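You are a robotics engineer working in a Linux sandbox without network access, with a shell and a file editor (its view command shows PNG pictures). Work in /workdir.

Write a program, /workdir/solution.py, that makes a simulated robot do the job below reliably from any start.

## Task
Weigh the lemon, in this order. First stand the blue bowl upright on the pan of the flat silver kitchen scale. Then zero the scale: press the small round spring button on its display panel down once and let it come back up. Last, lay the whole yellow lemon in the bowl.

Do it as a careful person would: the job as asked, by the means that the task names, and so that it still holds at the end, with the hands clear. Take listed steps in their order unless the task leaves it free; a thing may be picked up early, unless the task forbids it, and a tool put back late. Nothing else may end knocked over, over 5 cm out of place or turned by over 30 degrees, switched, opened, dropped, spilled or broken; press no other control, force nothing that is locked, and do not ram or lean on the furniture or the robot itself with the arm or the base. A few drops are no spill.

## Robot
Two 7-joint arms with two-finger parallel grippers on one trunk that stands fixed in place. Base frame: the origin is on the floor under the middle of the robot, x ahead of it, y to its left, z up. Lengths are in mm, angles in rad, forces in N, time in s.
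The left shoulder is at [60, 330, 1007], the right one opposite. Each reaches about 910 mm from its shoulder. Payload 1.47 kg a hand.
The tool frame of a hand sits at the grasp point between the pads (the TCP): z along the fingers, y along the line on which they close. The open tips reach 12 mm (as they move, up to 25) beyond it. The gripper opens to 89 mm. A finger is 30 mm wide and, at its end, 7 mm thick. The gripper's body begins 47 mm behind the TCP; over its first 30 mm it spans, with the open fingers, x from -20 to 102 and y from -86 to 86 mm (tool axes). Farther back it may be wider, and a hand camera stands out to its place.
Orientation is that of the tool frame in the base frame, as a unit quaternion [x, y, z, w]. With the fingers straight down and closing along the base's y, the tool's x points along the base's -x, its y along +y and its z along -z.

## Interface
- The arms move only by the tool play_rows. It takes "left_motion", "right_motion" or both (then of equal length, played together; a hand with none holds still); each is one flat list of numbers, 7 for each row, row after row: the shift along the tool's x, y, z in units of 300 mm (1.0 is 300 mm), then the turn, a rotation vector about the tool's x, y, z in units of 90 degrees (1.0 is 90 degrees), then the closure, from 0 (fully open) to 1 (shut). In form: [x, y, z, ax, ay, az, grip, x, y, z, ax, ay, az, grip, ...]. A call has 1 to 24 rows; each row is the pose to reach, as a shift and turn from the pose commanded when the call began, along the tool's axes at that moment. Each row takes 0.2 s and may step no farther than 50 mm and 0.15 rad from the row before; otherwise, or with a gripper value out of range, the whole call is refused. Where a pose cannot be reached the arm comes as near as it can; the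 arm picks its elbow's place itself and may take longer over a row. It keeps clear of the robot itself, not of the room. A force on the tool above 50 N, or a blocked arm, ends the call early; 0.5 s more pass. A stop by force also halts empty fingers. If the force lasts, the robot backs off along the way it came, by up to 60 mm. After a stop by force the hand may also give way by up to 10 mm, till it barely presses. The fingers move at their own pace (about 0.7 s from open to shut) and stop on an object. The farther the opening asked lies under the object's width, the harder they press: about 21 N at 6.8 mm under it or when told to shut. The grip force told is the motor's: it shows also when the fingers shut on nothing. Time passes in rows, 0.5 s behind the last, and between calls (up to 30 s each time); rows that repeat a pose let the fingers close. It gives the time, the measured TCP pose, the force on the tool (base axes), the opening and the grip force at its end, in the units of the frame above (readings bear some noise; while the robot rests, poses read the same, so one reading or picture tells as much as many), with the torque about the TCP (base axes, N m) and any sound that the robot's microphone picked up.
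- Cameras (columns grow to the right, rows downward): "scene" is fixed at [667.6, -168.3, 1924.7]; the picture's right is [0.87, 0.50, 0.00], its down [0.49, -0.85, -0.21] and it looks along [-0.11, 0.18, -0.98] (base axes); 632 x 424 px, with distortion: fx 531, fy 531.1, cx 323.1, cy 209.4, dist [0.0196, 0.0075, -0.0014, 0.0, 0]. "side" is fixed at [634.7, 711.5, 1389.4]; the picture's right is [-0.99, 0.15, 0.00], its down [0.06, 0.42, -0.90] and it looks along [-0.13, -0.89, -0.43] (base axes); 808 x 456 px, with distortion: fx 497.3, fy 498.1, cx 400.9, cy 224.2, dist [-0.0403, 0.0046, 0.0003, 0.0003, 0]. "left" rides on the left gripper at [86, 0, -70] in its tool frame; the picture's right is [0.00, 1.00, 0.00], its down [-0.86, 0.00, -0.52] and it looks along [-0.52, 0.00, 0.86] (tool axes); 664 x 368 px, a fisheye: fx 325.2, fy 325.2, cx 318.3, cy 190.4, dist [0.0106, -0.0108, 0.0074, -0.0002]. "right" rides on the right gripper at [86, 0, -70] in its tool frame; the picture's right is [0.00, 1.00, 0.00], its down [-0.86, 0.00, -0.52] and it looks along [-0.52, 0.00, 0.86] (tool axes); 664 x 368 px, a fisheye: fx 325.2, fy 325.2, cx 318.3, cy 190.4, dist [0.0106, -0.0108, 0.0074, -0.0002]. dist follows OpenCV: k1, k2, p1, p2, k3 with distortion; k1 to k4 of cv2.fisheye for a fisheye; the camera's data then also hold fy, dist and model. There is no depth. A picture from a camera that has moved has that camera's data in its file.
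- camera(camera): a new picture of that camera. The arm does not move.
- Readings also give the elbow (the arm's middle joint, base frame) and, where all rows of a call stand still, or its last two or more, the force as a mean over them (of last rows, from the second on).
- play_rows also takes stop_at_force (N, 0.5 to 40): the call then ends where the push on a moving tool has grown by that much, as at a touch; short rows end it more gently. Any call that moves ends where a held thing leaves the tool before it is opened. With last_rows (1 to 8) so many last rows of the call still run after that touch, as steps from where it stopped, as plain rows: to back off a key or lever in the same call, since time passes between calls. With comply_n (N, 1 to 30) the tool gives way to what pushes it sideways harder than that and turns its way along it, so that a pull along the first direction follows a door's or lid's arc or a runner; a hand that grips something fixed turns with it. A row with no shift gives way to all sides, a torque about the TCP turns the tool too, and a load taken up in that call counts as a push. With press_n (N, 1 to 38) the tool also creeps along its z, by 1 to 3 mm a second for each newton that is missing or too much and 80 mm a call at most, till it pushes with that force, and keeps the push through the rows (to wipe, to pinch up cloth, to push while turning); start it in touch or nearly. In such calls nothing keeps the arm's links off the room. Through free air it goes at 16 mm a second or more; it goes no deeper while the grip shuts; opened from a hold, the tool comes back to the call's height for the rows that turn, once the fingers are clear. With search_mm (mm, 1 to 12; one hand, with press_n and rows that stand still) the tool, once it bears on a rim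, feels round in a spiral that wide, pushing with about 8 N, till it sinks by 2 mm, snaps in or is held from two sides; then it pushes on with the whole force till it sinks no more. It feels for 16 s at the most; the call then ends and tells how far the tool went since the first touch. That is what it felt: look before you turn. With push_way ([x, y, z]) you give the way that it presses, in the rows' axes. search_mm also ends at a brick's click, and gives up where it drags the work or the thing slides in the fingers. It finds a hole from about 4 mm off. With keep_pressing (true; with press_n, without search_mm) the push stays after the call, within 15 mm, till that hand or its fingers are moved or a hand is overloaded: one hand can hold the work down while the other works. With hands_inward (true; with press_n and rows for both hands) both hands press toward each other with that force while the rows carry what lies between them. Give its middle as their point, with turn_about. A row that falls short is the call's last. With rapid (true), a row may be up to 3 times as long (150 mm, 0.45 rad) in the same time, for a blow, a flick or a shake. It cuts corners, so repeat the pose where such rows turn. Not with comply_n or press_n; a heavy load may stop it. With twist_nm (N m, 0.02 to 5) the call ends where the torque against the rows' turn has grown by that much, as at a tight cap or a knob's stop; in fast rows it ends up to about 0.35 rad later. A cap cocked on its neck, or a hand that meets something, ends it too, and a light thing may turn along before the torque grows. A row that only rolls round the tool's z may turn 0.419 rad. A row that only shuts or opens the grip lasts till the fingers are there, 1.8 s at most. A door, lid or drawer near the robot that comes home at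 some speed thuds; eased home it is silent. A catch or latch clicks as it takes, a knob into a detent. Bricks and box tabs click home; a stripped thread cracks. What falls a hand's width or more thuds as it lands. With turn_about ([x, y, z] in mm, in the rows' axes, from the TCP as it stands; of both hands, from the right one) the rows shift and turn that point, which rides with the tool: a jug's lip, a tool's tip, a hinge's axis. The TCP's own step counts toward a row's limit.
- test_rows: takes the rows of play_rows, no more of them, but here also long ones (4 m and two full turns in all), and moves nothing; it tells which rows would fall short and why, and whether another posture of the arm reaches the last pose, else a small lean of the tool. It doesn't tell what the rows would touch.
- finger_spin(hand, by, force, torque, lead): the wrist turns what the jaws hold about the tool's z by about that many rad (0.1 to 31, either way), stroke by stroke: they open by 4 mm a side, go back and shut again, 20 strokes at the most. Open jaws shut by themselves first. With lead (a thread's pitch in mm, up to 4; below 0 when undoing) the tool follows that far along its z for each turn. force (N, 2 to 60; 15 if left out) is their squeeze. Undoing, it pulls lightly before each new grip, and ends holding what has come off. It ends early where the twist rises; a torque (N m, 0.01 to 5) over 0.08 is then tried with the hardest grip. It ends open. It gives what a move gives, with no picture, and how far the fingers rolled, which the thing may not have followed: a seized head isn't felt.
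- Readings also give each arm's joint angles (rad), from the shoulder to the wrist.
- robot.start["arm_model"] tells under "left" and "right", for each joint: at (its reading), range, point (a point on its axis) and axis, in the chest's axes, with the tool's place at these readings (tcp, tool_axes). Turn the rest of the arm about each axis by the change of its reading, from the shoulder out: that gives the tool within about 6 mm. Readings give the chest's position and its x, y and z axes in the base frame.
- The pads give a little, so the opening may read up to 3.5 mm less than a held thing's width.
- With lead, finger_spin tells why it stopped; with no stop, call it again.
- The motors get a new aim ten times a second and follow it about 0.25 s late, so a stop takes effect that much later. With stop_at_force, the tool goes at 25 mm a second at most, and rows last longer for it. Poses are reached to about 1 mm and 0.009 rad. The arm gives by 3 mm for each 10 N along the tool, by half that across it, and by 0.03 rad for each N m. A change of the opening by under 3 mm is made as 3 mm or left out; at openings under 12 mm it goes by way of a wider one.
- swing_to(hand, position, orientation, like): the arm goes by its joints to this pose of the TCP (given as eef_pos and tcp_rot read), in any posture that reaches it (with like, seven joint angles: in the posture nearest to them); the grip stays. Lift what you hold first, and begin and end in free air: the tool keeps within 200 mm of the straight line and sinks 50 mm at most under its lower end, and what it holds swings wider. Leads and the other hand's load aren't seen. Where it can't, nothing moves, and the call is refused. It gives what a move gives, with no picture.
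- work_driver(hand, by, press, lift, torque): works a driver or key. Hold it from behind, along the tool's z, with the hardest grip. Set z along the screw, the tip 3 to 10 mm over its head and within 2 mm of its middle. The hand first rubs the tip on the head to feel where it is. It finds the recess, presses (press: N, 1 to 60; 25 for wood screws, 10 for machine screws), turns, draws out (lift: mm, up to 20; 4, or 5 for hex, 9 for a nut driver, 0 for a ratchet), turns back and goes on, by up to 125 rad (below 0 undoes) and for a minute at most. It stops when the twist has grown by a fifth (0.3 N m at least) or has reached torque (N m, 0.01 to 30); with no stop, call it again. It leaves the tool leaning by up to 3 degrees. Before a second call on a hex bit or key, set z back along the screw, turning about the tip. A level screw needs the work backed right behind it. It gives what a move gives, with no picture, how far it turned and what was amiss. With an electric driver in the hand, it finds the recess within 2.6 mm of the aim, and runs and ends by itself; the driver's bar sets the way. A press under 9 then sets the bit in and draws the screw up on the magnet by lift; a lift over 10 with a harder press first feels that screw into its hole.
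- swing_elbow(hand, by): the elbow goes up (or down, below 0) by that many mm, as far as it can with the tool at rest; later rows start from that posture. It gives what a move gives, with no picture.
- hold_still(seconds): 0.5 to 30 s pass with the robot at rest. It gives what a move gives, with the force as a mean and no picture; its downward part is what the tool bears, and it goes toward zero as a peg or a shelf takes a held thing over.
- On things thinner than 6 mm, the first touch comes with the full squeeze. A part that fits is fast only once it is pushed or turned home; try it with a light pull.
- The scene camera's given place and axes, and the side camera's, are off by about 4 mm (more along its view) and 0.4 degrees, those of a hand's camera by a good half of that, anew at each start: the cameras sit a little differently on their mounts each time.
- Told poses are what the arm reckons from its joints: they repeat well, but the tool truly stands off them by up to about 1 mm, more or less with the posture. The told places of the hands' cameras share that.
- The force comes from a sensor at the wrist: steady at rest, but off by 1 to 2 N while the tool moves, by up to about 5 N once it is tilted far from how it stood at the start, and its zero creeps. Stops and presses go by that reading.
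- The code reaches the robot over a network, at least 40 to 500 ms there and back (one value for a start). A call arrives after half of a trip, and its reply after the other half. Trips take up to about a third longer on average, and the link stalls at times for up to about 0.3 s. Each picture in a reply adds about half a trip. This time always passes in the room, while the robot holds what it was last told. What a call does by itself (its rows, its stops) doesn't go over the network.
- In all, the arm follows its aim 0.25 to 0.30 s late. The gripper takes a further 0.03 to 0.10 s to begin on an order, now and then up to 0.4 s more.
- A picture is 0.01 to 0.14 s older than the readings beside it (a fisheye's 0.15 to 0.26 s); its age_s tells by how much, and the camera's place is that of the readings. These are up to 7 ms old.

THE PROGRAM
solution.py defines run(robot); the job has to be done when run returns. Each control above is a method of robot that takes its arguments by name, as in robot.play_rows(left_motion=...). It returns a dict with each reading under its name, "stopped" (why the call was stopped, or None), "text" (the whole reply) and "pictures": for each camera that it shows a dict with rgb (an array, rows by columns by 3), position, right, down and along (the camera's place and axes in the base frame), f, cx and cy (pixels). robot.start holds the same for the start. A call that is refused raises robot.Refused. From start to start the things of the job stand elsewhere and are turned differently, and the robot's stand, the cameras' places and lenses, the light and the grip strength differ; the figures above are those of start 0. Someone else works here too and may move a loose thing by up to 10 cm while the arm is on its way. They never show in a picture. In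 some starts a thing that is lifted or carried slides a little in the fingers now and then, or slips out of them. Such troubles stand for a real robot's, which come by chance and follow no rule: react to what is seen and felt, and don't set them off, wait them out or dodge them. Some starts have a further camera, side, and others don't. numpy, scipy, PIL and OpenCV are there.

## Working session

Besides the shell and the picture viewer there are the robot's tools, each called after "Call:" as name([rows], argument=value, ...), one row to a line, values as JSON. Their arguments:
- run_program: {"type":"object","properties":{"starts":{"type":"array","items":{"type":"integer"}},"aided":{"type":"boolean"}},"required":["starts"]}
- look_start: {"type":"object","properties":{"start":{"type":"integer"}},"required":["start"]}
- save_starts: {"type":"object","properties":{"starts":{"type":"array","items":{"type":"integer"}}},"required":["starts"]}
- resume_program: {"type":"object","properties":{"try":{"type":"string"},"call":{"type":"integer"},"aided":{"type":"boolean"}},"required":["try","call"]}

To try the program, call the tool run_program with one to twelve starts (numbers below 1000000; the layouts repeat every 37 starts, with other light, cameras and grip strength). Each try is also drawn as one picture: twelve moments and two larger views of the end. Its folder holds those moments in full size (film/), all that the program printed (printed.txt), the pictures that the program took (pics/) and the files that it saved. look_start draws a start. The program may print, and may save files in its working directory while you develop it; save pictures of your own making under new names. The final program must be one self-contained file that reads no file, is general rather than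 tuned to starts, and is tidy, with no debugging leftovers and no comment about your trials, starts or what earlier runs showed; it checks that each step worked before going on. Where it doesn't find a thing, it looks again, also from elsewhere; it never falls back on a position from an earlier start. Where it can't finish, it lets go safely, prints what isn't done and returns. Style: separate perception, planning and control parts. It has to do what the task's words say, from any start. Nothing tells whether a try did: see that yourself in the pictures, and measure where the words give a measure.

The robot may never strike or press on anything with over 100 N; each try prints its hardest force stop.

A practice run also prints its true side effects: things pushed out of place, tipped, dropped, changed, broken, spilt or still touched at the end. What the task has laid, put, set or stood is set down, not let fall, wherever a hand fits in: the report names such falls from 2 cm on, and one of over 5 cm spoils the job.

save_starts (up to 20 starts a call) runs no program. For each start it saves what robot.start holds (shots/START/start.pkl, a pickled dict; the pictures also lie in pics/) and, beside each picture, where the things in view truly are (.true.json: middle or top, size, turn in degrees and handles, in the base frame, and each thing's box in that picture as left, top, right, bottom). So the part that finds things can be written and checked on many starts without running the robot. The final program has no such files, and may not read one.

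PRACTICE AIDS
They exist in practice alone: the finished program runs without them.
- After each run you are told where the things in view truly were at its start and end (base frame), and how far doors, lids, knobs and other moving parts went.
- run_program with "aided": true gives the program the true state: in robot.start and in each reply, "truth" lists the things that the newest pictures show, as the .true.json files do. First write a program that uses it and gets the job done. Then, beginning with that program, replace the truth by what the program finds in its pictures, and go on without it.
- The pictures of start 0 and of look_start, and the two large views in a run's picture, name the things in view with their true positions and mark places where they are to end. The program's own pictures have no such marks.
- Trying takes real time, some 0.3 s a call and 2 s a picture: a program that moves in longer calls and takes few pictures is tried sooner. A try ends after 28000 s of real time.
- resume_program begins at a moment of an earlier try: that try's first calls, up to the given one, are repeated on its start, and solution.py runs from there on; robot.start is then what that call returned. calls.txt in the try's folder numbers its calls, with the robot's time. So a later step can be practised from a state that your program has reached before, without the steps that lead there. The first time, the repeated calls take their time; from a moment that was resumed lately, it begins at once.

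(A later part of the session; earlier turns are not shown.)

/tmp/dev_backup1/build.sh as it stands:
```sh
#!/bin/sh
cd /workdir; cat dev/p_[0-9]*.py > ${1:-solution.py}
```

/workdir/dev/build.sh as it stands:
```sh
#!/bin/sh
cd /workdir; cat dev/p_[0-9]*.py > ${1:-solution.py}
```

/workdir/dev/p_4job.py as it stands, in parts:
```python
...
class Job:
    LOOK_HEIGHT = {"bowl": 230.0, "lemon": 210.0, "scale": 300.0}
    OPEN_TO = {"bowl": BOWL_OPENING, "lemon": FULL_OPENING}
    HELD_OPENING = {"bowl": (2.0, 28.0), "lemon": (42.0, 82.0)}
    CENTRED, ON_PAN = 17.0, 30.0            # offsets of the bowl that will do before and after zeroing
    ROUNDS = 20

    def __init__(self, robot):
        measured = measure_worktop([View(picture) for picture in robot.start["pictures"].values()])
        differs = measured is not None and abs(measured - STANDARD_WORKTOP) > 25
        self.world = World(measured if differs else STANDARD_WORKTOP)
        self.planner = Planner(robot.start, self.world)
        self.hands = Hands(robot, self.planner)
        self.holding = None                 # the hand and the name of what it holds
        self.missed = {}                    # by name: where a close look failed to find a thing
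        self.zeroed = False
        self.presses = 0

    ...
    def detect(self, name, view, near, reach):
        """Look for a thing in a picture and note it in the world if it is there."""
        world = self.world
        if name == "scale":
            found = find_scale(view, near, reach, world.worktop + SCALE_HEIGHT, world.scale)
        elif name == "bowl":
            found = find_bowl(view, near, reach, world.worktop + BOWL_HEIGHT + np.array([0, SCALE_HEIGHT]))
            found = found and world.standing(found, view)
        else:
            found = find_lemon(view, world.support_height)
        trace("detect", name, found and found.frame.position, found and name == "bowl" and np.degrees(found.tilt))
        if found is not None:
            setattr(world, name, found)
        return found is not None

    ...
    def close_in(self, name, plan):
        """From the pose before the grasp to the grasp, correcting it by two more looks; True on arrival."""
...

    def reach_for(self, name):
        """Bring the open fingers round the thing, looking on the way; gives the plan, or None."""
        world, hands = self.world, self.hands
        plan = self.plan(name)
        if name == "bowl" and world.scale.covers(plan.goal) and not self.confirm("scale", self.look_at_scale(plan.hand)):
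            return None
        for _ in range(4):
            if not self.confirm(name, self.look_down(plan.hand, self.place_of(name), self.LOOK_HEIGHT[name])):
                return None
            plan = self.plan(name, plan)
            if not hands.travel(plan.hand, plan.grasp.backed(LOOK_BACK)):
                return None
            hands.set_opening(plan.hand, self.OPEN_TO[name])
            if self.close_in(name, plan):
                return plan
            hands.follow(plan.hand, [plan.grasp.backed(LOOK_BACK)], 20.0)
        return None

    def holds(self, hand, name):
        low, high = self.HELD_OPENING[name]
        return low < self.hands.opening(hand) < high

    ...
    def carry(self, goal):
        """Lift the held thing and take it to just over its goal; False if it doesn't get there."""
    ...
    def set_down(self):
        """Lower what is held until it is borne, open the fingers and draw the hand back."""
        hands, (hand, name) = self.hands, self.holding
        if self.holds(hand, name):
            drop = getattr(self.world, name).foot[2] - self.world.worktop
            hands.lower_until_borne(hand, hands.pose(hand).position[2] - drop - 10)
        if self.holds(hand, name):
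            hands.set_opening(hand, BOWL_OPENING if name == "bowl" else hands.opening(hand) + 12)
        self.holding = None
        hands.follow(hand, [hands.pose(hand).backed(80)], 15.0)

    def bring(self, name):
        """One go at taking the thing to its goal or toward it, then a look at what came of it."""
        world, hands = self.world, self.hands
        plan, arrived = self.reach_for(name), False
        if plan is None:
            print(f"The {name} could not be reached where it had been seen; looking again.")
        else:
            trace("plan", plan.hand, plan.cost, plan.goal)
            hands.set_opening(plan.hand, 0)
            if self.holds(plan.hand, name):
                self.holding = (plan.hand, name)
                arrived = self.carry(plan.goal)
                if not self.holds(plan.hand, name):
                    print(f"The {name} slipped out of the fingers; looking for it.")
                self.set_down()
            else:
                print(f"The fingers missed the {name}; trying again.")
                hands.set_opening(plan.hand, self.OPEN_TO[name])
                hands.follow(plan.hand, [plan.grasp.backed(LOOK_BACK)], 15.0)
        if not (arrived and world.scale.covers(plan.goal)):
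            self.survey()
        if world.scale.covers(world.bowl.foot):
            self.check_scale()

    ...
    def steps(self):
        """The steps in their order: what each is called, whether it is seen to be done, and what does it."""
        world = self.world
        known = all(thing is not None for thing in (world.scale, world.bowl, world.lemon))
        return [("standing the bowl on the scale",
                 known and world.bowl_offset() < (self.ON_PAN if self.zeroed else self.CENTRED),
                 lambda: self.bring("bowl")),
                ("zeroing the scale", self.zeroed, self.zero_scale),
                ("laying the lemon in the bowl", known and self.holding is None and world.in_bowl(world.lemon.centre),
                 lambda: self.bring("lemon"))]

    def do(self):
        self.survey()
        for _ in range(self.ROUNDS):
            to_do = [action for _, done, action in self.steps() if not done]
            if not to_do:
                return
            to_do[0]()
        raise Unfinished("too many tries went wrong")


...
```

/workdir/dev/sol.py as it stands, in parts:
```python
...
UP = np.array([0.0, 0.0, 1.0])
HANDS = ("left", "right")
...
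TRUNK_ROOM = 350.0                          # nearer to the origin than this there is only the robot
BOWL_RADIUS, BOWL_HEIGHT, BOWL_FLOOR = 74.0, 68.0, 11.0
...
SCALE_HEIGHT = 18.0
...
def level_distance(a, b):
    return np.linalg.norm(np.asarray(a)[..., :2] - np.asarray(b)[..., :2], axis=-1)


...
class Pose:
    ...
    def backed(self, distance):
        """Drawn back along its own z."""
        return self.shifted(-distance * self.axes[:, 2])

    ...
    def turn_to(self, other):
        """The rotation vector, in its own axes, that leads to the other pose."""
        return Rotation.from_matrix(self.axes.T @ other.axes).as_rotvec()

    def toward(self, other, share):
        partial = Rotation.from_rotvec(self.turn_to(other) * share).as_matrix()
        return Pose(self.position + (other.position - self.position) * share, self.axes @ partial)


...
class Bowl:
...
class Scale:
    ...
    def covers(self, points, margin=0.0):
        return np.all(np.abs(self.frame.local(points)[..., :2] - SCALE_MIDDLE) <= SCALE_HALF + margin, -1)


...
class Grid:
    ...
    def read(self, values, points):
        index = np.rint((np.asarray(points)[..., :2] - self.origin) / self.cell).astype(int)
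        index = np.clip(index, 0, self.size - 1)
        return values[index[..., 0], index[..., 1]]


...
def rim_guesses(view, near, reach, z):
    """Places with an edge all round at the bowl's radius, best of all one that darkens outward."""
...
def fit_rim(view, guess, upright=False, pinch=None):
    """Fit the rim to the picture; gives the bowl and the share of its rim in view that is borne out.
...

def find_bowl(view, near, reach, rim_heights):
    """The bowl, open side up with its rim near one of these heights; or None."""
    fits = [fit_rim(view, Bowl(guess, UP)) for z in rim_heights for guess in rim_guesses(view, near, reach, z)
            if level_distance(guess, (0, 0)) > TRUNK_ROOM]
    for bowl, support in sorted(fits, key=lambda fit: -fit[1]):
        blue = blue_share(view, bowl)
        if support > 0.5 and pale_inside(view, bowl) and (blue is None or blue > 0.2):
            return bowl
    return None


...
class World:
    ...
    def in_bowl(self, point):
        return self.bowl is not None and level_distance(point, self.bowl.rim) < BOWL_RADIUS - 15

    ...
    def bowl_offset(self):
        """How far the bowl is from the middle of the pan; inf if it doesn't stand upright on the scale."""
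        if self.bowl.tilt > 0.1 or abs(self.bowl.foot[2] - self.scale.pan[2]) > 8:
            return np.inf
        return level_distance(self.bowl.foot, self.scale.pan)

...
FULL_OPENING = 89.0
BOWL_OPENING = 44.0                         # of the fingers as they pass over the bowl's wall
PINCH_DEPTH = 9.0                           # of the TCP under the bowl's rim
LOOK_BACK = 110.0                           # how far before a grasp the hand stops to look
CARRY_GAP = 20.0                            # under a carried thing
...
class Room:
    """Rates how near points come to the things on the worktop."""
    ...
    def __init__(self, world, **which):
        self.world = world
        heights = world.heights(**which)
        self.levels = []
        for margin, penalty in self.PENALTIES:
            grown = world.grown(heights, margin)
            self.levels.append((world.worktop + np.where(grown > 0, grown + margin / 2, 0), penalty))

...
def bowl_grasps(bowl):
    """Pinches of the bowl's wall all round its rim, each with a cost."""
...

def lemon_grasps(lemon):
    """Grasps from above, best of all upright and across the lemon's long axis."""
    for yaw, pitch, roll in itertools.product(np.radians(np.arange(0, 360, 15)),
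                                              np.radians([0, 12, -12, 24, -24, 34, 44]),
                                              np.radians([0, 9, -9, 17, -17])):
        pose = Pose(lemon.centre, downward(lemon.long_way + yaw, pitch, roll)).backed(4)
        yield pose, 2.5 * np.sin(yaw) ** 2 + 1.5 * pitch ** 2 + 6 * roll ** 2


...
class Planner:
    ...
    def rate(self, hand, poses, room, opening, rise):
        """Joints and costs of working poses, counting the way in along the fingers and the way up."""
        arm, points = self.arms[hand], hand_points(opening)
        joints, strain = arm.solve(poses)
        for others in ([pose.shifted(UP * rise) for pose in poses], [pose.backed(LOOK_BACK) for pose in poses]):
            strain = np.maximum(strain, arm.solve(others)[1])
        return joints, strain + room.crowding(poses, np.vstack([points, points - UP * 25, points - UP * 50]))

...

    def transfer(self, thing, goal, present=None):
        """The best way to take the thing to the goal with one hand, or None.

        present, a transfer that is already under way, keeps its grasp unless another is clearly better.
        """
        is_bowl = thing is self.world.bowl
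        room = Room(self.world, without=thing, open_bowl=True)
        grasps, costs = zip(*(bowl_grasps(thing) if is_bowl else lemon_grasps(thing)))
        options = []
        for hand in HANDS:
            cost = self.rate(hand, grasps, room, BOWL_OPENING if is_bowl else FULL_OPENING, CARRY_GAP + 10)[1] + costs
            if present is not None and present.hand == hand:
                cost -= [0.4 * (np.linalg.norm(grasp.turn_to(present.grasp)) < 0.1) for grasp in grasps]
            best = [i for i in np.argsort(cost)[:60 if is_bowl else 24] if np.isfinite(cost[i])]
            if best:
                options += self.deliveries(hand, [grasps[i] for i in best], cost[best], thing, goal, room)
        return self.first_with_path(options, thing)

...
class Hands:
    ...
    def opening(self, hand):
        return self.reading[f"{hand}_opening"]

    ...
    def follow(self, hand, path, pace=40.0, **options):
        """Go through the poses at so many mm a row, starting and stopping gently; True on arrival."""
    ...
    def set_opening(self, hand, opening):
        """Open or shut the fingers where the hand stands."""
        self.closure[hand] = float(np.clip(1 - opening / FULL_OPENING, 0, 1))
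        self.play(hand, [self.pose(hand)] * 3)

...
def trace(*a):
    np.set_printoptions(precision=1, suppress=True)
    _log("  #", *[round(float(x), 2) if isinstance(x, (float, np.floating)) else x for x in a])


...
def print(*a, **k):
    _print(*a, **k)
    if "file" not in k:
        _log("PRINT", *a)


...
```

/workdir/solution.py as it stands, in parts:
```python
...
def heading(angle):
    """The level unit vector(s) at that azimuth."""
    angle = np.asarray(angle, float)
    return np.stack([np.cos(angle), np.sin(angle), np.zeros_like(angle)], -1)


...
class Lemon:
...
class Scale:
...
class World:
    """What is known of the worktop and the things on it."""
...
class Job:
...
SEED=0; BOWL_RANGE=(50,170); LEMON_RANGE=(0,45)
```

```bash
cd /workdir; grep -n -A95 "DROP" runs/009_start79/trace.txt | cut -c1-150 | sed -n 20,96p
```

```text
52-  . 44 88.2 swing l [665.3, 53.7, 1150.0] F[-0.3, 0.1, 0.1] o88.9
53-  . 45 89.8 play_ l [665.9, 54.6, 1127.5] F[0.0, -0.1, 0.2] o88.9
54-  c 47 left bowl[705.0, 63.0, 959.0]t22 pan[734.0, 173.0, 933.0]tNone lemon[801.0, -46.0, 941.0]t51
55-  # detect bowl [703.   50.9 990.5] 22.52
56-  . 48 95.3 swing l [558.8, 34.8, 1150.4] F[0.2, -0.2, 0.5] o88.9
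57-  . 49 97.2 play_ l [594.5, 15.2, 1077.1] F[0.1, 0.1, 0.2] o88.9
58-  . 50 99.5 play_ l [594.5, 15.0, 1076.6] F[0.0, 0.0, 0.3] o44.0
59-  c 52 left bowl[705.0, 63.0, 959.0]t22 pan[734.0, 173.0, 933.0]tNone lemon[801.0, -46.0, 941.0]t51
60-  # detect bowl [707.3  52.9 990.4] 21.84
61-  . 53 103.9 play_ l [617.1, 37.0, 1029.6] F[-0.2, -0.2, 0.3] o44.0
62-  c 55 left bowl[705.0, 63.0, 959.0]t22 pan[734.0, 173.0, 933.0]tNone lemon[801.0, -46.0, 941.0]t51
63-  # detect bowl None None
64-  . 56 108.2 play_ l [597.1, 18.5, 1076.7] F[0.0, -0.1, 0.1] o44.0
65-  . 57 110.3 play_ l [562.9, 38.8, 1149.4] F[0.2, -0.1, -0.2] o44.0
66-  . 58 112.5 swing l [672.8, 67.7, 1149.6] F[-0.1, 0.1, 0.4] o44.0
67-  . 59 114.1 play_ l [671.9, 66.9, 1116.5] F[0.0, 0.1, 0.1] o44.0
68-  . 60 116.0 play_ l [672.3, 67.4, 1116.4] F[0.1, 0.1, 0.2] o88.4
69-  c 62 left bowl[705.0, 63.0, 959.0]t22 pan[734.0, 173.0, 933.0]tNone lemon[801.0, -46.0, 941.0]t51
70-  # detect bowl [703.1  50.7 990.5] 22.7
71-  . 63 120.7 play_ l [672.3, 67.8, 1149.7] F[0.1, -0.1, -0.1] o88.4
72-  . 64 122.9 swing l [559.8, 34.4, 1149.4] F[0.2, -0.1, 0.0] o88.4
73-  . 65 125.1 play_ l [594.1, 13.9, 1077.9] F[0.0, 0.0, 0.3] o88.4
74-  . 66 127.1 play_ l [594.1, 13.9, 1078.1] F[0.1, -0.1, 0.1] o44.4
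75-  c 68 left bowl[705.0, 63.0, 959.0]t22 pan[734.0, 173.0, 933.0]tNone lemon[801.0, -46.0, 941.0]t51
76-  # detect bowl [707.4  53.1 990.4] 21.86
77-  . 69 131.6 play_ l [617.2, 38.1, 1028.6] F[0.0, -0.2, 0.0] o44.4
78-  c 71 left bowl[705.0, 63.0, 959.0]t22 pan[734.0, 173.0, 933.0]tNone lemon[801.0, -46.0, 941.0]t51
79-  # detect bowl None None
80-  . 72 136.1 play_ l [597.2, 17.9, 1076.7] F[0.2, -0.1, 0.3] o44.4
81-  . 73 138.1 play_ l [562.1, 38.2, 1150.5] F[0.2, -0.4, 0.1] o44.4
82-  . 74 140.4 swing l [672.9, 67.2, 1149.9] F[-0.1, -0.4, 0.4] o44.4
83-  . 75 142.0 play_ l [672.6, 68.3, 1116.1] F[0.0, -0.3, 0.3] o44.4
84-  . 76 143.9 play_ l [672.7, 68.2, 1116.3] F[0.1, -0.1, 0.3] o88.9
85-  c 78 left bowl[705.0, 63.0, 959.0]t22 pan[734.0, 173.0, 933.0]tNone lemon[801.0, -46.0, 941.0]t51
86-  # detect bowl [702.8  50.7 990.5] 22.84
87-  . 79 148.8 play_ l [672.5, 68.4, 1149.3] F[0.1, 0.0, 0.2] o88.9
88-  . 80 151.0 swing l [558.8, 34.4, 1149.4] F[0.1, -0.2, 0.0] o88.9
89-  . 81 152.9 play_ l [593.6, 14.7, 1077.7] F[-0.2, 0.1, 0.6] o88.9
90-  . 82 155.0 play_ l [593.1, 14.4, 1077.4] F[0.1, 0.1, 0.2] o44.4
91-  c 84 left bowl[705.0, 63.0, 959.0]t22 pan[734.0, 173.0, 933.0]tNone lemon[801.0, -46.0, 941.0]t51
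92-  # detect bowl [707.4  53.3 990.4] 21.81
93-  . 85 159.5 play_ l [617.6, 38.1, 1028.9] F[0.2, 0.0, 0.3] o44.4
94-  c 87 left bowl[705.0, 63.0, 959.0]t22 pan[734.0, 173.0, 933.0]tNone lemon[801.0, -46.0, 941.0]t51
95-  # detect bowl None None
96-  . 88 163.9 play_ l [597.4, 17.8, 1077.4] F[0.2, -0.1, 0.3] o44.4
97-  . 89 165.9 play_ l [562.9, 38.5, 1149.5] F[0.1, -0.1, 0.0] o44.4
98-  . 90 168.2 swing l [672.6, 67.6, 1149.5] F[0.2, -0.3, 0.5] o44.4
99-  . 91 169.8 play_ l [672.8, 68.5, 1116.2] F[0.1, 0.0, 0.5] o44.4
100-  . 92 171.8 play_ l [672.9, 68.4, 1116.2] F[0.2, 0.0, 0.5] o88.9
101-  c 94 left bowl[705.0, 63.0, 959.0]t22 pan[734.0, 173.0, 933.0]tNone lemon[801.0, -46.0, 941.0]t51
102-  # detect bowl [702.9  50.8 990.4] 22.51
103-  . 95 176.5 play_ l [672.6, 68.6, 1150.1] F[0.2, -0.1, 0.2] o88.9
104-  . 96 178.8 swing l [559.0, 34.6, 1149.8] F[0.0, -0.1, 0.2] o88.9
105-  . 97 181.6 play_ l [593.3, 15.3, 1077.0] F[0.2, 0.0, 0.4] o88.9
106-  . 98 184.3 play_ l [593.3, 15.4, 1077.0] F[-0.1, -0.1, 0.1] o44.4
107-  c 100 left bowl[705.0, 63.0, 959.0]t22 pan[734.0, 173.0, 933.0]tNone lemon[801.0, -46.0, 941.0]t51
108-  # detect bowl [707.5  53.  990.4] 21.77
109-  . 101 188.6 play_ l [617.6, 36.7, 1029.6] F[0.2, -0.2, 0.6] o44.4
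110-  c 103 left bowl[705.0, 63.0, 959.0]t22 pan[734.0, 173.0, 933.0]tNone lemon[801.0, -46.0, 941.0]t51
111-  # detect bowl None None
112-  . 104 193.1 play_ l [597.4, 18.6, 1076.8] F[0.2, 0.0, 0.1] o44.4
113-PRINT The bowl could not be reached where it had been seen; looking again.
114-  . 105 195.0 play_ l [562.3, 38.1, 1150.5] F[0.2, -0.1, -0.1] o44.4
115-  . 106 197.7 swing l [269.8, 429.0, 1254.6] F[0.3, 0.1, 0.2] o44.4
116-  c 108 scene bowl[705.0, 63.0, 959.0]t22 pan[734.0, 173.0, 933.0]tNone lemon[801.0, -46.0, 941.0]t51
117-  # detect scale [728.5 169.2 933. ] False
118-  # detect bowl [699.4  37.5 983. ] 0.0
119-  # detect lemon [797.4 -48.5 945. ] False
120-  . 109 204.4 swing l [652.4, 169.1, 1150.2] F[0.2, 0.1, 0.0] o44.4
121-  . 110 206.0 play_ l [651.7, 170.9, 1129.1] F[-0.1, 0.1, 0.4] o44.4
122-  . 111 208.7 play_ l [652.0, 169.2, 1128.6] F[0.0, 0.2, 0.3] o88.9
123-  c 113 left bowl[705.0, 63.0, 959.0]t22 pan[734.0, 173.0, 933.0]tNone lemon[801.0, -46.0, 941.0]t51
124-  # detect scale [732.2 174.2 933. ] False
125-  . 114 212.4 swing l [665.0, 53.0, 1149.4] F[0.0, -0.6, -0.5] o88.9
126-  . 115 214.2 play_ l [665.6, 53.3, 1108.8] F[0.2, 0.0, -0.1] o88.9
127-  c 117 left bowl[705.0, 63.0, 959.0]t22 pan[734.0, 173.0, 933.0]tNone lemon[801.0, -46.0, 941.0]t51
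128-  # detect bowl [702.6  50.8 990.5] 22.91
```

```bash
cd /workdir && cat > dev/sub.py <<'EOF'
def sub(p,a,b):
    p='/workdir/dev/p_'+p+'.py'; s=open(p).read(); assert s.count(a)==1,(p,a,s.count(a)); open(p,'w').write(s.replace(a,b))
EOF
python - <<'EOF'
import sys; sys.path.insert(0,'dev')
from sub import sub
sub('1perc','''def find_bowl(view, near, reach, rim_heights):
    """The bowl, open side up with its rim near one of these heights; or None."""
    fits = [fit_rim(view, Bowl(guess, UP)) for z in rim_heights for guess in rim_guesses(view, near, reach, z)
            if level_distance(guess, (0, 0)) > TRUNK_ROOM]
''','''def find_bowl(view, near, reach, rim_heights, last=None):
    """The bowl, open side up, with its rim near one of these heights or about as it was last seen; or None."""
    guesses = [Bowl(guess, UP) for z in rim_heights for guess in rim_guesses(view, near, reach, z)
               if level_distance(guess, (0, 0)) > TRUNK_ROOM]
    fits = [fit_rim(view, guess) for guess in [last, *guesses] if guess is not None]
''')
sub('4job','''            found = find_bowl(view, near, reach, world.worktop + BOWL_HEIGHT + np.array([0, SCALE_HEIGHT]))
''','''            rim_heights = world.worktop + BOWL_HEIGHT + np.array([0, SCALE_HEIGHT])
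            found = find_bowl(view, near, reach, rim_heights, world.bowl)
''')
# grasps
sub('2plan','''PINCH_DEPTH = 9.0 ''','''NARROW_OPENING = 72.0                       # of the fingers round a lemon that lies in the bowl
PINCH_DEPTH = 9.0 ''')
sub('2plan','''def lemon_grasps(lemon):
    """Grasps from above, best of all upright and across the lemon's long axis."""''','''def lemon_grasps(lemon, short):
    """Grasps from above that stop so far short of its middle, best of all upright and across its long axis."""''')
sub('2plan','pitch, roll)).backed(4)','pitch, roll)).backed(short)')
sub('2plan','''        self.world = world

    def nearer_hand''','''        self.world = world
        self.failed_grasps = []

    def nearer_hand''')
sub('2plan','''    def transfer(self, thing, goal, present=None):''','''    def opening_for(self, thing):
        """How wide the fingers stand as they go round the thing."""
        if thing is self.world.bowl:
            return BOWL_OPENING
        return NARROW_OPENING if self.world.in_bowl(thing.centre) else FULL_OPENING

    def grasps(self, thing):
        """The grasps of a thing and their costs, which rise for those like one that has failed."""
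        if thing is self.world.bowl:
            grasps, costs = zip(*bowl_grasps(thing))
        else:
            grasps, costs = zip(*lemon_grasps(thing, 9.0 if self.world.in_bowl(thing.centre) else 4.0))
        failures = [sum(grasp.resembles(failed, 30, 0.6) for failed in self.failed_grasps) for grasp in grasps]
        return grasps, np.array(costs) + failures

    def transfer(self, thing, goal, present=None):''')
sub('2plan','''        is_bowl = thing is self.world.bowl
        room = Room(self.world, without=thing, open_bowl=True)
        grasps, costs = zip(*(bowl_grasps(thing) if is_bowl else lemon_grasps(thing)))
        options = []
        for hand in HANDS:
            cost = self.rate(hand, grasps, room, BOWL_OPENING if is_bowl else FULL_OPENING, CARRY_GAP + 10)[1] + costs
            if present is not None and present.hand == hand:
                cost -= [0.4 * (np.linalg.norm(grasp.turn_to(present.grasp)) < 0.1) for grasp in grasps]
            best = [i for i in np.argsort(cost)[:60 if is_bowl else 24] if np.isfinite(cost[i])]
''','''        room = Room(self.world, without=thing, open_bowl=True)
        grasps, costs = self.grasps(thing)
        options = []
        for hand in HANDS:
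            cost = self.rate(hand, grasps, room, self.opening_for(thing), CARRY_GAP + 10)[1] + costs
            if present is not None and present.hand == hand:
                cost -= [0.4 * grasp.resembles(present.grasp, np.inf, 0.1) for grasp in grasps]
            best = [i for i in np.argsort(cost)[:60 if thing is self.world.bowl else 24] if np.isfinite(cost[i])]
''')
sub('0head','''    def toward(self, other, share):''','''    def resembles(self, other, distance, angle):
        return bool(np.linalg.norm(self.position - other.position) < distance
                    and np.sum(self.axes * other.axes) > 1 + 2 * np.cos(angle))

    def toward(self, other, share):''')
sub('4job','''    OPEN_TO = {"bowl": BOWL_OPENING, "lemon": FULL_OPENING}
''','')
sub('4job','''        self.zeroed = False
        self.presses''','''        self.fell = {"bowl": False, "lemon": False}     # whether it last left the fingers without being set down
        self.zeroed = False
        self.presses''')
sub('4job','''            hands.set_opening(plan.hand, self.OPEN_TO[name])
            if self.close_in(name, plan):
                return plan
            hands.follow(plan.hand, [plan.grasp.backed(LOOK_BACK)], 20.0)
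        return None
''','''            opening = self.planner.opening_for(getattr(world, name))
            hands.set_opening(plan.hand, opening)
            if self.close_in(name, plan):
                hands.set_opening(plan.hand, 0)
                if self.holds(plan.hand, name):
                    self.holding = (plan.hand, name)
                    return plan
                print(f"The fingers missed the {name}; trying again.")
                hands.set_opening(plan.hand, opening)
            self.planner.failed_grasps.append(plan.grasp)
            hands.follow(plan.hand, [plan.grasp.backed(LOOK_BACK)], 20.0)
        return None
''')
sub('4job','''    def reach_for(self, name):
        """Bring the open fingers round the thing, looking on the way; gives the plan, or None."""''','''    def take(self, name):
        """Grasp the thing, looking on the way; gives the plan, or None."""''')
sub('4job','''        if self.holds(hand, name):
            hands.set_opening(hand, BOWL_OPENING if name == "bowl" else hands.opening(hand) + 12)
''','''        self.fell[name] = not self.holds(hand, name)
        if self.fell[name]:
            print(f"The {name} slipped out of the fingers; taking it anew.")
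        else:
            hands.set_opening(hand, BOWL_OPENING if name == "bowl" else hands.opening(hand) + 12)
''')
s=open('dev/p_4job.py').read()
i=s.index('        world, hands = self.world, self.hands\n        plan, arrived = self.reach_for'); j=s.index('        if not (arrived and world.scale.covers(plan.goal)):')
s=s[:i]+'''        world = self.world
        plan, arrived = self.take(name), False
        if plan is None:
            print(f"The {name} could not be taken where it had been seen; looking again.")
        else:
            trace("plan", plan.hand, plan.cost, plan.goal)
            arrived = self.carry(plan.goal)
            self.set_down()
'''+s[j:]
i=s.index('        known = all(thing'); j=s.index('    def do(self):')
s=s[:i]+'''        known = self.holding is None and all(thing is not None for thing in (world.scale, world.bowl, world.lemon))
        stood = known and world.bowl_offset() < (self.ON_PAN if self.zeroed else self.CENTRED)
        laid = known and world.in_bowl(world.lemon.centre)
        return [("standing the bowl on the scale", stood and not self.fell["bowl"], lambda: self.bring("bowl")),
                ("zeroing the scale", self.zeroed, self.zero_scale),
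                ("laying the lemon in the bowl", laid and not self.fell["lemon"], lambda: self.bring("lemon"))]

'''+s[j:]
open('dev/p_4job.py','w').write(s)
EOF
sed -i 's/ROUNDS = 20/ROUNDS = 14/' dev/p_4job.py
sh dev/build.sh; sh dev/build.sh dev/sol.py; (cat dev/fault.py; echo "SEED=0; BOWL_RANGE=(50,170); LEMON_RANGE=(0,45); Job.ROUNDS=8") >> solution.py; python -c "import solution"; python dev/t4.py "range(3)" | tail -12
```

```text
0 wt=915 | B r c=0.2 t19/r-20>t20/r-19 q7 1.6>1.6 h38 | P l t0 | L r c=2.6 t0/r0>t12/r0 q7 -0.3>-0.6 h108 dev0  1.8s
1 wt=915 | B r c=0.1 t19/r20>t19/r20 q7 -1.0>-1.1 h38 | P l t0 | L l c=2.8 t34/r0>t12/r0 q7 0.7>-0.0 h111 dev15  1.7s
2 wt=909 | B r c=0.1 t19/r20>t20/r20 q7 -0.6>-0.4 h25 | B l c=0.1 t19/r20>t20/r19 q7 0.8>0.9 h38 | P l t8 | L l c=5.5 t43/r0>t29/r0 q7 0.5>0.0 h109 dev14  2.6s
```

Call:
run_program(starts=[74,75,76,79], aided=true)

```text
start 74: the program ran to its end; ended at 251 s after 165 calls; force stops 0; side effects: lemon was dropped, not set down; lemon was let fall 8 cm into its place; picture: runs/010_start74/film.png
truly, at the start (base frame, mm): cereal bowl middle [810.0, -59.0, 949.0], turned 57.0 degrees; kitchen scale pan top [601.0, 110.0, 933.0], turned -90.0 degrees; kitchen scale tare button middle [497.0, 55.0, 934.0], slid to -0.0 (shut 0.0, open 2.0); lemon middle [562.0, -234.0, 941.0], turned 144.0 degrees; kitchen scale middle [583.0, 110.0, 924.0], turned -90.0 degrees
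truly, at the end (base frame, mm): cereal bowl middle [597.0, 117.0, 967.0], turned 117.0 degrees; kitchen scale pan top [601.0, 110.0, 933.0], turned -90.0 degrees; kitchen scale tare button middle [497.0, 55.0, 934.0], slid to -0.0 (shut 0.0, open 2.0); lemon middle [593.0, 117.0, 969.0], turned 103.0 degrees; green jar lid middle [670.0, -515.0, 1075.0], turned -82.0 degrees
truly, parts that move: kitchen scale tare button slides from 0 (shut) to 2 (open) mm: -0 at the start, -0 to 2 on the way, -0 at the end; baking drawer slides from 0 (shut) to 400 (open) mm: 0 at the start, 0 to 0 on the way, 0 at the end; dial turns from 0 (shut) to 355 (open) degrees: 0 at the start, 0 to 0 on the way, 0 at the end; pantry drawer slides from 0 (shut) to 400 (open) mm: 0 at the start, 0 to 0 on the way, 0 at the end
The bowl slipped out of the fingers; taking it anew.
The lemon slipped out of the fingers; taking it anew.
Done: the bowl stands on the zeroed scale with the lemon in it.

start 75: the program ran to its end; ended at 257 s after 160 calls; force stops 0; side effects: none; picture: runs/010_start75/film.png
truly, at the start (base frame, mm): cereal bowl middle [617.0, -360.0, 949.0], turned -131.0 degrees; kitchen scale pan top [661.0, 159.0, 933.0], turned -90.0 degrees; kitchen scale tare button middle [557.0, 104.0, 934.0], slid to -0.0 (shut 0.0, open 2.0); lemon middle [731.0, -116.0, 941.0], turned 118.0 degrees; kitchen scale middle [643.0, 159.0, 924.0], turned -90.0 degrees
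truly, at the end (base frame, mm): cereal bowl middle [663.0, 156.0, 967.0], turned -96.0 degrees; kitchen scale pan top [661.0, 159.0, 933.0], turned -90.0 degrees; kitchen scale tare button middle [557.0, 104.0, 934.0], slid to -0.0 (shut 0.0, open 2.0); lemon middle [667.0, 159.0, 968.0], turned 162.0 degrees
truly, parts that move: kitchen scale tare button slides from 0 (shut) to 2 (open) mm: -0 at the start, -0 to 2 on the way, -0 at the end; baking drawer slides from 0 (shut) to 400 (open) mm: 0 at the start, 0 to 0 on the way, 0 at the end; dial turns from 0 (shut) to 355 (open) degrees: 0 at the start, 0 to 0 on the way, 0 at the end; pantry drawer slides from 0 (shut) to 400 (open) mm: 0 at the start, 0 to 0 on the way, 0 at the end
The bowl slipped out of the fingers; taking it anew.
The lemon slipped out of the fingers; taking it anew.
Done: the bowl stands on the zeroed scale with the lemon in it.

start 76: the program ran to its end; ended at 373 s after 233 calls; force stops 0; side effects: lemon was dropped, not set down; lemon was let fall 7 cm into its place; picture: runs/010_start76/film.png
truly, at the start (base frame, mm): cereal bowl middle [786.0, -351.0, 949.0], turned 122.0 degrees; kitchen scale pan top [791.0, 159.0, 933.0], turned -90.0 degrees; kitchen scale tare button middle [687.0, 104.0, 934.0], slid to -0.0 (shut 0.0, open 2.0); lemon middle [783.0, -123.0, 941.0], turned 109.0 degrees
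truly, at the end (base frame, mm): cereal bowl middle [789.0, 151.0, 967.0], turned 152.0 degrees; kitchen scale pan top [791.0, 160.0, 933.0], turned -90.0 degrees; kitchen scale tare button middle [687.0, 105.0, 934.0], slid to -0.0 (shut 0.0, open 2.0); lemon middle [791.0, 146.0, 967.0], turned 152.0 degrees
truly, parts that move: kitchen scale tare button slides from 0 (shut) to 2 (open) mm: -0 at the start, -0 to 2 on the way, -0 at the end; dial turns from 0 (shut) to 355 (open) degrees: 0 at the start, 0 to 0 on the way, 0 at the end; pantry drawer slides from 0 (shut) to 400 (open) mm: 0 at the start, 0 to 0 on the way, 0 at the end; baking drawer slides from 0 (shut) to 400 (open) mm: 0 at the start, 0 to 0 on the way, 0 at the end
The bowl slipped out of the fingers; taking it anew.
The lemon slipped out of the fingers; taking it anew.
Done: the bowl stands on the zeroed scale with the lemon in it.

start 79: the program ran to its end; ended at 313 s after 162 calls; force stops 0; side effects: lemon was dropped, not set down; lemon was let fall 8 cm into its place; picture: runs/010_start79/film.png
truly, at the start (base frame, mm): cereal bowl middle [656.0, -168.0, 949.0], turned 40.0 degrees; kitchen scale pan top [734.0, 173.0, 933.0], turned -90.0 degrees; kitchen scale tare button middle [630.0, 118.0, 934.0], slid to -0.0 (shut 0.0, open 2.0); lemon middle [801.0, -46.0, 941.0], turned -107.0 degrees
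truly, at the end (base frame, mm): cereal bowl middle [734.0, 174.0, 967.0], turned 94.0 degrees; kitchen scale pan top [734.0, 173.0, 933.0], turned -90.0 degrees; kitchen scale tare button middle [630.0, 118.0, 934.0], slid to -0.0 (shut 0.0, open 2.0); lemon middle [742.0, 172.0, 969.0], turned -110.0 degrees
truly, parts that move: kitchen scale tare button slides from 0 (shut) to 2 (open) mm: -0 at the start, -0 to 2 on the way, -0 at the end; baking drawer slides from 0 (shut) to 400 (open) mm: 0 at the start, 0 to 0 on the way, 0 at the end; dial turns from 0 (shut) to 355 (open) degrees: 0 at the start, 0 to 0 on the way, 0 at the end; pantry drawer slides from 0 (shut) to 400 (open) mm: 0 at the start, 0 to 0 on the way, 0 at the end
The bowl slipped out of the fingers; taking it anew.
The lemon slipped out of the fingers; taking it anew.
Done: the bowl stands on the zeroed scale with the lemon in it.
```

```bash
cd /workdir; for s in 74 75 76 79; do echo == $s; grep -A90 "DROP lemon" runs/010_start$s/trace.txt | grep -v "detect scale\|swing" | sed 's/pan\[[^]]*\]tNone//' | cut -c1-130 | awk '/PRINT|DROP|plan|  c |deliv/ || /play_/' | tail -n +1 | head -48 | grep -v "^  \. .*o88" ; done 2>&1 | head -150
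```

```text
== 74
  # DROP lemon 11.2 [ 609.1  118.8 1025.5]
  . 124 191.4 play_ r [596.9, 117.5, 1058.4] F[-0.1, -0.2, -0.1] o0.0
PRINT The lemon slipped out of the fingers; taking it anew.
  . 125 193.6 play_ r [567.4, 113.2, 1132.6] F[0.2, -0.1, -0.5] o0.0
  . 126 195.0 play_ r [537.6, 86.0, 1149.6] F[0.6, -0.1, 0.1] o0.0
  c 129 scene bowl[597.0, 117.0, 967.0]t0  lemon[606.0, 118.0, 969.0]t18
  c 133 left bowl[597.0, 117.0, 967.0]t0  lemon[606.0, 118.0, 969.0]t18
  c 136 left bowl[597.0, 117.0, 967.0]t0  lemon[606.0, 118.0, 969.0]t18
  . 140 214.0 play_ l [606.7, 116.3, 1093.6] F[-0.1, -0.1, -0.3] o71.5
  c 142 left bowl[597.0, 117.0, 967.0]t0  lemon[606.0, 118.0, 969.0]t18
  . 143 216.8 play_ l [609.0, 118.0, 1038.0] F[-0.1, -0.1, 0.0] o71.5
  c 145 left bowl[597.0, 117.0, 967.0]t0  lemon[606.0, 118.0, 969.0]t18
  . 146 221.4 play_ l [612.0, 117.9, 982.7] F[0.0, -0.5, -0.3] o71.5
  . 147 222.8 play_ l [612.3, 117.9, 983.3] F[0.1, -0.3, 0.0] o54.5
  # plan left 3.01 [598.9 116.9 944. ]
  . 148 224.4 play_ l [612.4, 118.0, 1008.2] F[0.0, 0.0, -1.7] o54.5
  # delivery 1.44
  . 149 226.3 play_ l [599.0, 116.6, 1059.7] F[0.4, -0.3, -1.6] o54.5
  c 151 left bowl[597.0, 117.0, 967.0]t0  lemon[593.0, 117.0, 1046.0]t18
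  . 152 231.2 play_ l [599.5, 117.3, 1003.6] F[-0.1, 0.0, -1.5] o54.5
  . 154 235.7 play_ l [599.6, 117.2, 983.5] F[0.2, -0.1, -0.3] o54.5 stopped in row 14 (left hand): the force on the tool changed 
  . 155 236.7 play_ l [599.6, 117.2, 983.5] F[-0.1, 0.1, 1.7] o54.5
  . 157 239.2 play_ l [599.5, 117.2, 981.9] F[-0.1, -0.2, -0.5] o66.5
  . 158 241.4 play_ l [599.7, 117.2, 1061.1] F[-0.1, -0.2, -0.5] o66.5
  . 159 243.0 play_ l [561.6, 132.6, 1151.5] F[-0.5, -0.1, -0.3] o66.5
  . 161 246.0 play_ l [527.6, 115.1, 1128.9] F[0.2, -0.4, -0.4] o66.5
  c 164 left bowl[597.0, 117.0, 967.0]t0  lemon[593.0, 117.0, 969.0]t18
PRINT Done: the bowl stands on the zeroed scale with the lemon in it.
== 75
  # DROP lemon 15.79 [ 648.2  154.  1030.1]
  . 121 191.9 play_ l [663.0, 157.7, 1059.0] F[0.9, -0.7, 0.3] o0.0
PRINT The lemon slipped out of the fingers; taking it anew.
  . 122 194.3 play_ l [646.6, 153.3, 1137.6] F[0.5, -0.5, 0.5] o0.0
  c 125 scene bowl[663.0, 156.0, 967.0]t0  lemon[647.0, 161.0, 967.0]t51
  . 127 202.1 play_ l [587.8, 161.5, 1128.8] F[0.6, -0.2, 0.1] o0.0
  c 130 left bowl[663.0, 156.0, 967.0]t0  lemon[647.0, 161.0, 967.0]t51
  c 133 left bowl[663.0, 156.0, 967.0]t0  lemon[647.0, 161.0, 967.0]t51
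  . 137 218.4 play_ l [652.0, 178.0, 1091.1] F[0.4, 0.2, 0.2] o71.7
  c 139 left bowl[663.0, 156.0, 967.0]t0  lemon[647.0, 161.0, 967.0]t51
  . 140 221.7 play_ l [653.3, 168.5, 1038.1] F[0.1, 0.1, 0.1] o71.7
  c 142 left bowl[663.0, 156.0, 967.0]t0  lemon[647.0, 161.0, 967.0]t51
  . 143 226.7 play_ l [650.7, 160.9, 982.8] F[0.1, 0.1, 0.0] o71.7
  . 144 228.5 play_ l [651.0, 161.0, 983.7] F[-0.2, 0.2, 2.6] o59.7
  # plan left 7.91 [664.3 158.5 944. ]
  . 145 230.2 play_ l [651.1, 161.2, 1008.0] F[0.3, 0.2, -1.1] o59.7
  # delivery 1.52
  . 146 232.6 play_ l [662.4, 159.4, 1063.2] F[0.4, -0.3, -0.9] o59.7
  c 148 left bowl[663.0, 156.0, 967.0]t0  lemon[662.0, 160.0, 1046.0]t51
  . 149 238.1 play_ l [661.6, 159.6, 1003.4] F[0.4, 0.0, -1.0] o59.7
  . 151 242.4 play_ l [662.2, 159.0, 986.0] F[0.4, -0.4, 0.1] o59.7 stopped in row 13 (left hand): the force on the tool changed b
  . 152 243.6 play_ l [662.2, 159.0, 986.0] F[0.2, -0.4, 2.0] o59.7
  . 154 246.3 play_ l [661.8, 159.1, 984.6] F[0.3, -0.3, 0.2] o72.0
  . 155 248.7 play_ l [645.8, 163.6, 1063.3] F[0.5, 0.0, -0.1] o72.0
  . 156 250.7 play_ l [587.4, 162.9, 1127.9] F[0.4, -0.6, 0.2] o72.0
  c 159 left bowl[663.0, 156.0, 967.0]t0  lemon[667.0, 159.0, 968.0]t47
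PRINT Done: the bowl stands on the zeroed scale with the lemon in it.
== 76
  # DROP lemon 7.16 [ 783.7  155.5 1025. ]
  . 155 246.2 play_ l [789.9, 154.7, 1058.2] F[0.2, 0.5, -0.3] o0.0
PRINT The lemon slipped out of the fingers; taking it anew.
  . 156 248.5 play_ l [751.1, 164.2, 1127.4] F[0.0, 0.3, -0.5] o0.0
  c 159 scene bowl[790.0, 155.0, 967.0]t0  lemon[788.0, 170.0, 967.0]t51
  . 161 256.4 play_ l [705.2, 162.5, 1129.3] F[0.2, 0.3, -0.2] o0.0
  c 164 left bowl[790.0, 155.0, 967.0]t0  lemon[788.0, 170.0, 967.0]t51
  c 167 left bowl[790.0, 155.0, 967.0]t0  lemon[788.0, 170.0, 967.0]t51
  . 169 268.4 play_ l [730.2, 148.0, 1078.3] F[0.6, 0.2, -0.3] o71.6
  c 171 left bowl[790.0, 155.0, 967.0]t0  lemon[788.0, 170.0, 967.0]t51
  . 172 271.5 play_ l [754.6, 155.1, 1030.5] F[0.4, 0.3, 0.0] o71.6
  c 174 left bowl[790.0, 155.0, 967.0]t0  lemon[788.0, 170.0, 967.0]t51
  . 175 276.5 play_ l [778.2, 163.4, 989.6] F[0.4, 0.8, -0.1] o71.6 stopped in row 14 (left hand): the force on the tool changed b
  . 176 278.8 play_ l [729.0, 144.6, 1077.5] F[0.6, 0.3, -0.4] o71.6
  . 177 281.3 play_ l [749.1, 173.0, 1078.6] F[0.4, 0.2, -0.3] o71.6
  c 180 left bowl[790.0, 154.0, 967.0]t0  lemon[788.0, 169.0, 967.0]t51
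  . 184 295.2 play_ l [735.3, 149.7, 1081.4] F[0.2, 0.2, -0.4] o71.6
  c 186 left bowl[790.0, 154.0, 967.0]t0  lemon[788.0, 169.0, 967.0]t51
  . 187 298.1 play_ l [735.3, 149.7, 1081.4] F[0.4, 0.4, -0.3] o71.6
  . 188 299.6 play_ l [696.3, 159.5, 1150.3] F[0.2, 0.2, -0.6] o71.6
  . 190 305.2 play_ l [747.0, 173.7, 1079.6] F[0.2, 0.2, 0.0] o71.6
  c 193 left bowl[790.0, 154.0, 967.0]t0  lemon[788.0, 169.0, 967.0]t51
  . 195 312.4 play_ l [729.1, 147.7, 1077.3] F[0.5, 0.7, 0.0] o71.6
  c 197 left bowl[790.0, 154.0, 967.0]t0  lemon[788.0, 169.0, 967.0]t51
  . 198 315.6 play_ l [754.6, 154.7, 1029.8] F[0.1, 0.5, -0.3] o71.6
  c 200 left bowl[790.0, 154.0, 967.0]t0  lemon[788.0, 169.0, 967.0]t51
  . 201 320.5 play_ l [778.7, 163.0, 988.8] F[1.3, 1.5, 1.5] o71.6 stopped in row 13 (left hand): the force on the tool changed by
  . 202 322.8 play_ l [728.0, 144.0, 1076.3] F[0.3, 0.7, -0.4] o71.6
  . 203 324.5 play_ l [747.0, 172.5, 1080.3] F[0.4, 0.3, -0.1] o71.6
  c 206 left bowl[789.0, 151.0, 967.0]t0  lemon[788.0, 166.0, 967.0]t51
  . 210 335.4 play_ l [739.8, 187.1, 1080.2] F[0.1, 0.5, 0.1] o71.6
  c 212 left bowl[789.0, 151.0, 967.0]t0  lemon[788.0, 166.0, 967.0]t51
  . 213 338.5 play_ l [758.8, 176.0, 1032.4] F[0.0, 0.3, 0.0] o71.6
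  c 215 left bowl[789.0, 151.0, 967.0]t0  lemon[788.0, 166.0, 967.0]t51
  . 216 343.6 play_ l [780.5, 164.1, 982.8] F[0.4, -0.1, 1.1] o71.6
  . 217 345.4 play_ l [780.4, 163.8, 981.9] F[-0.4, 0.5, -0.1] o57.2
== 79
  # DROP lemon 10.45 [ 726.   168.9 1027.3]
  . 121 233.1 play_ l [734.4, 165.5, 1059.2] F[0.1, 0.0, 0.2] o0.0
PRINT The lemon slipped out of the fingers; taking it anew.
  . 122 235.8 play_ l [704.7, 173.9, 1133.1] F[0.3, -0.1, 0.3] o0.0
  c 125 scene bowl[734.0, 174.0, 967.0]t0  lemon[737.0, 156.0, 970.0]t27
  . 127 246.6 play_ l [652.0, 168.2, 1129.0] F[0.3, 0.1, 0.2] o0.0
  c 130 left bowl[734.0, 174.0, 967.0]t0  lemon[737.0, 156.0, 970.0]t27
  c 133 left bowl[734.0, 174.0, 967.0]t0  lemon[737.0, 156.0, 970.0]t27
  . 137 266.0 play_ l [717.5, 205.9, 1080.5] F[0.3, 0.1, 0.5] o71.9
  c 139 left bowl[734.0, 174.0, 967.0]t0  lemon[737.0, 156.0, 970.0]t27
  . 140 270.1 play_ l [726.6, 183.2, 1031.5] F[0.1, 0.1, 0.5] o71.9
  c 142 left bowl[734.0, 174.0, 967.0]t0  lemon[737.0, 156.0, 970.0]t27
  . 143 275.9 play_ l [736.2, 160.5, 981.4] F[0.1, -0.1, 0.4] o71.9
  . 144 277.7 play_ l [736.4, 160.8, 983.1] F[0.0, -0.1, 2.6] o57.6
  # plan left 6.22 [733.1 174.9 944. ]
  . 145 279.6 play_ l [736.1, 160.4, 1006.6] F[0.2, 0.2, -0.7] o57.6
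  # delivery 1.77
  . 146 282.1 play_ l [731.6, 178.0, 1062.5] F[0.3, 0.1, -0.9] o57.6
  c 148 left bowl[734.0, 174.0, 967.0]t0  lemon[735.0, 175.0, 1050.0]t35
  . 149 288.2 play_ l [730.6, 177.8, 1003.3] F[0.3, 0.2, -0.6] o57.6
  . 151 293.5 play_ l [731.1, 177.5, 983.2] F[0.4, -0.2, 0.8] o57.6 stopped in row 14 (left hand): the force on the tool changed b
  . 152 294.8 play_ l [731.1, 177.5, 983.2] F[0.1, -0.2, 2.4] o57.6
  . 154 298.1 play_ l [730.8, 177.7, 981.3] F[0.2, 0.0, 0.4] o69.5
  . 155 300.8 play_ l [708.9, 198.2, 1055.7] F[0.2, 0.0, 0.3] o69.5
  . 156 302.7 play_ l [689.3, 202.2, 1150.2] F[0.2, 0.0, 0.2] o69.5
  . 158 306.4 play_ l [655.9, 173.7, 1128.8] F[0.1, 0.0, 0.6] o69.5
  c 161 left bowl[734.0, 174.0, 967.0]t0  lemon[742.0, 172.0, 969.0]t39
PRINT Done: the bowl stands on the zeroed scale with the lemon in it.
```

```bash
cd /workdir && cat > dev/fault2.py <<'EOF'


# DEV ONLY: wrong beliefs and blind pictures
_f = {}
_init, _detect, _close, _aim, _goal, _off = Job.__init__, Job.detect, Job.close_in, Job.aim_at_button, Job.goal_of, World.bowl_offset


def _job_init(self, robot):
    _init(self, robot)
    x = abs(robot.start["pictures"]["scene"]["position"][0])
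    rng = np.random.default_rng(int(x * 1000) + SEED)
    _f.update(job=self, rng=rng, blind=["scale", "bowl", "lemon"][rng.integers(3)], lemon=True, scale=True,
              off=heading(rng.uniform(-2.0, 2.0)) * 55)
    trace("fault", _f["blind"], _f["off"])


def _blind(self, name, view, near, reach):
    if name == _f["blind"] and reach > 600:
        _f["blind"] = None
        return False
    return _detect(self, name, view, near, reach)


def _plan(self, name, present=None, plan=Job.plan):
    if name == "lemon" and present is not None and _f["lemon"]:
        _f["lemon"] = False
        self.world.lemon = Lemon(self.world.lemon.centre + heading(_f["rng"].uniform(0, 6.3)) * 70, 0.0)
        trace("FAKE lemon")
    return plan(self, name, present)


def _wrong_aim(self):
    if _f["scale"]:
        _f["scale"] = False
        s = self.world.scale
        self.world.scale = Scale(s.pan + heading(_f["rng"].uniform(0, 6.3)) * 70, s.yaw + 0.2)
        trace("FAKE scale")
    return _aim(self)


def _wrong_goal(self, name):
    return _goal(self, name) + (_f["off"] if name == "bowl" and _f["off"] is not None else 0)


def _wrong_offset(self):
    job = _f["job"]
    if job.holding and job.holding[1] == "lemon":
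        _f["off"] = None
    real = _off(self)
    return 0.0 if _f["off"] is not None and real < 100 else real


Job.__init__, Job.detect, Job.plan, Job.aim_at_button, Job.goal_of, World.bowl_offset = _job_init, _blind, _plan, _wrong_aim, _wrong_goal, _wrong_offset
EOF
sh dev/build.sh; (cat dev/fault2.py; echo "SEED=0; Job.ROUNDS=10") >> solution.py; python -c "import solution"
```

```text
(no output)
```

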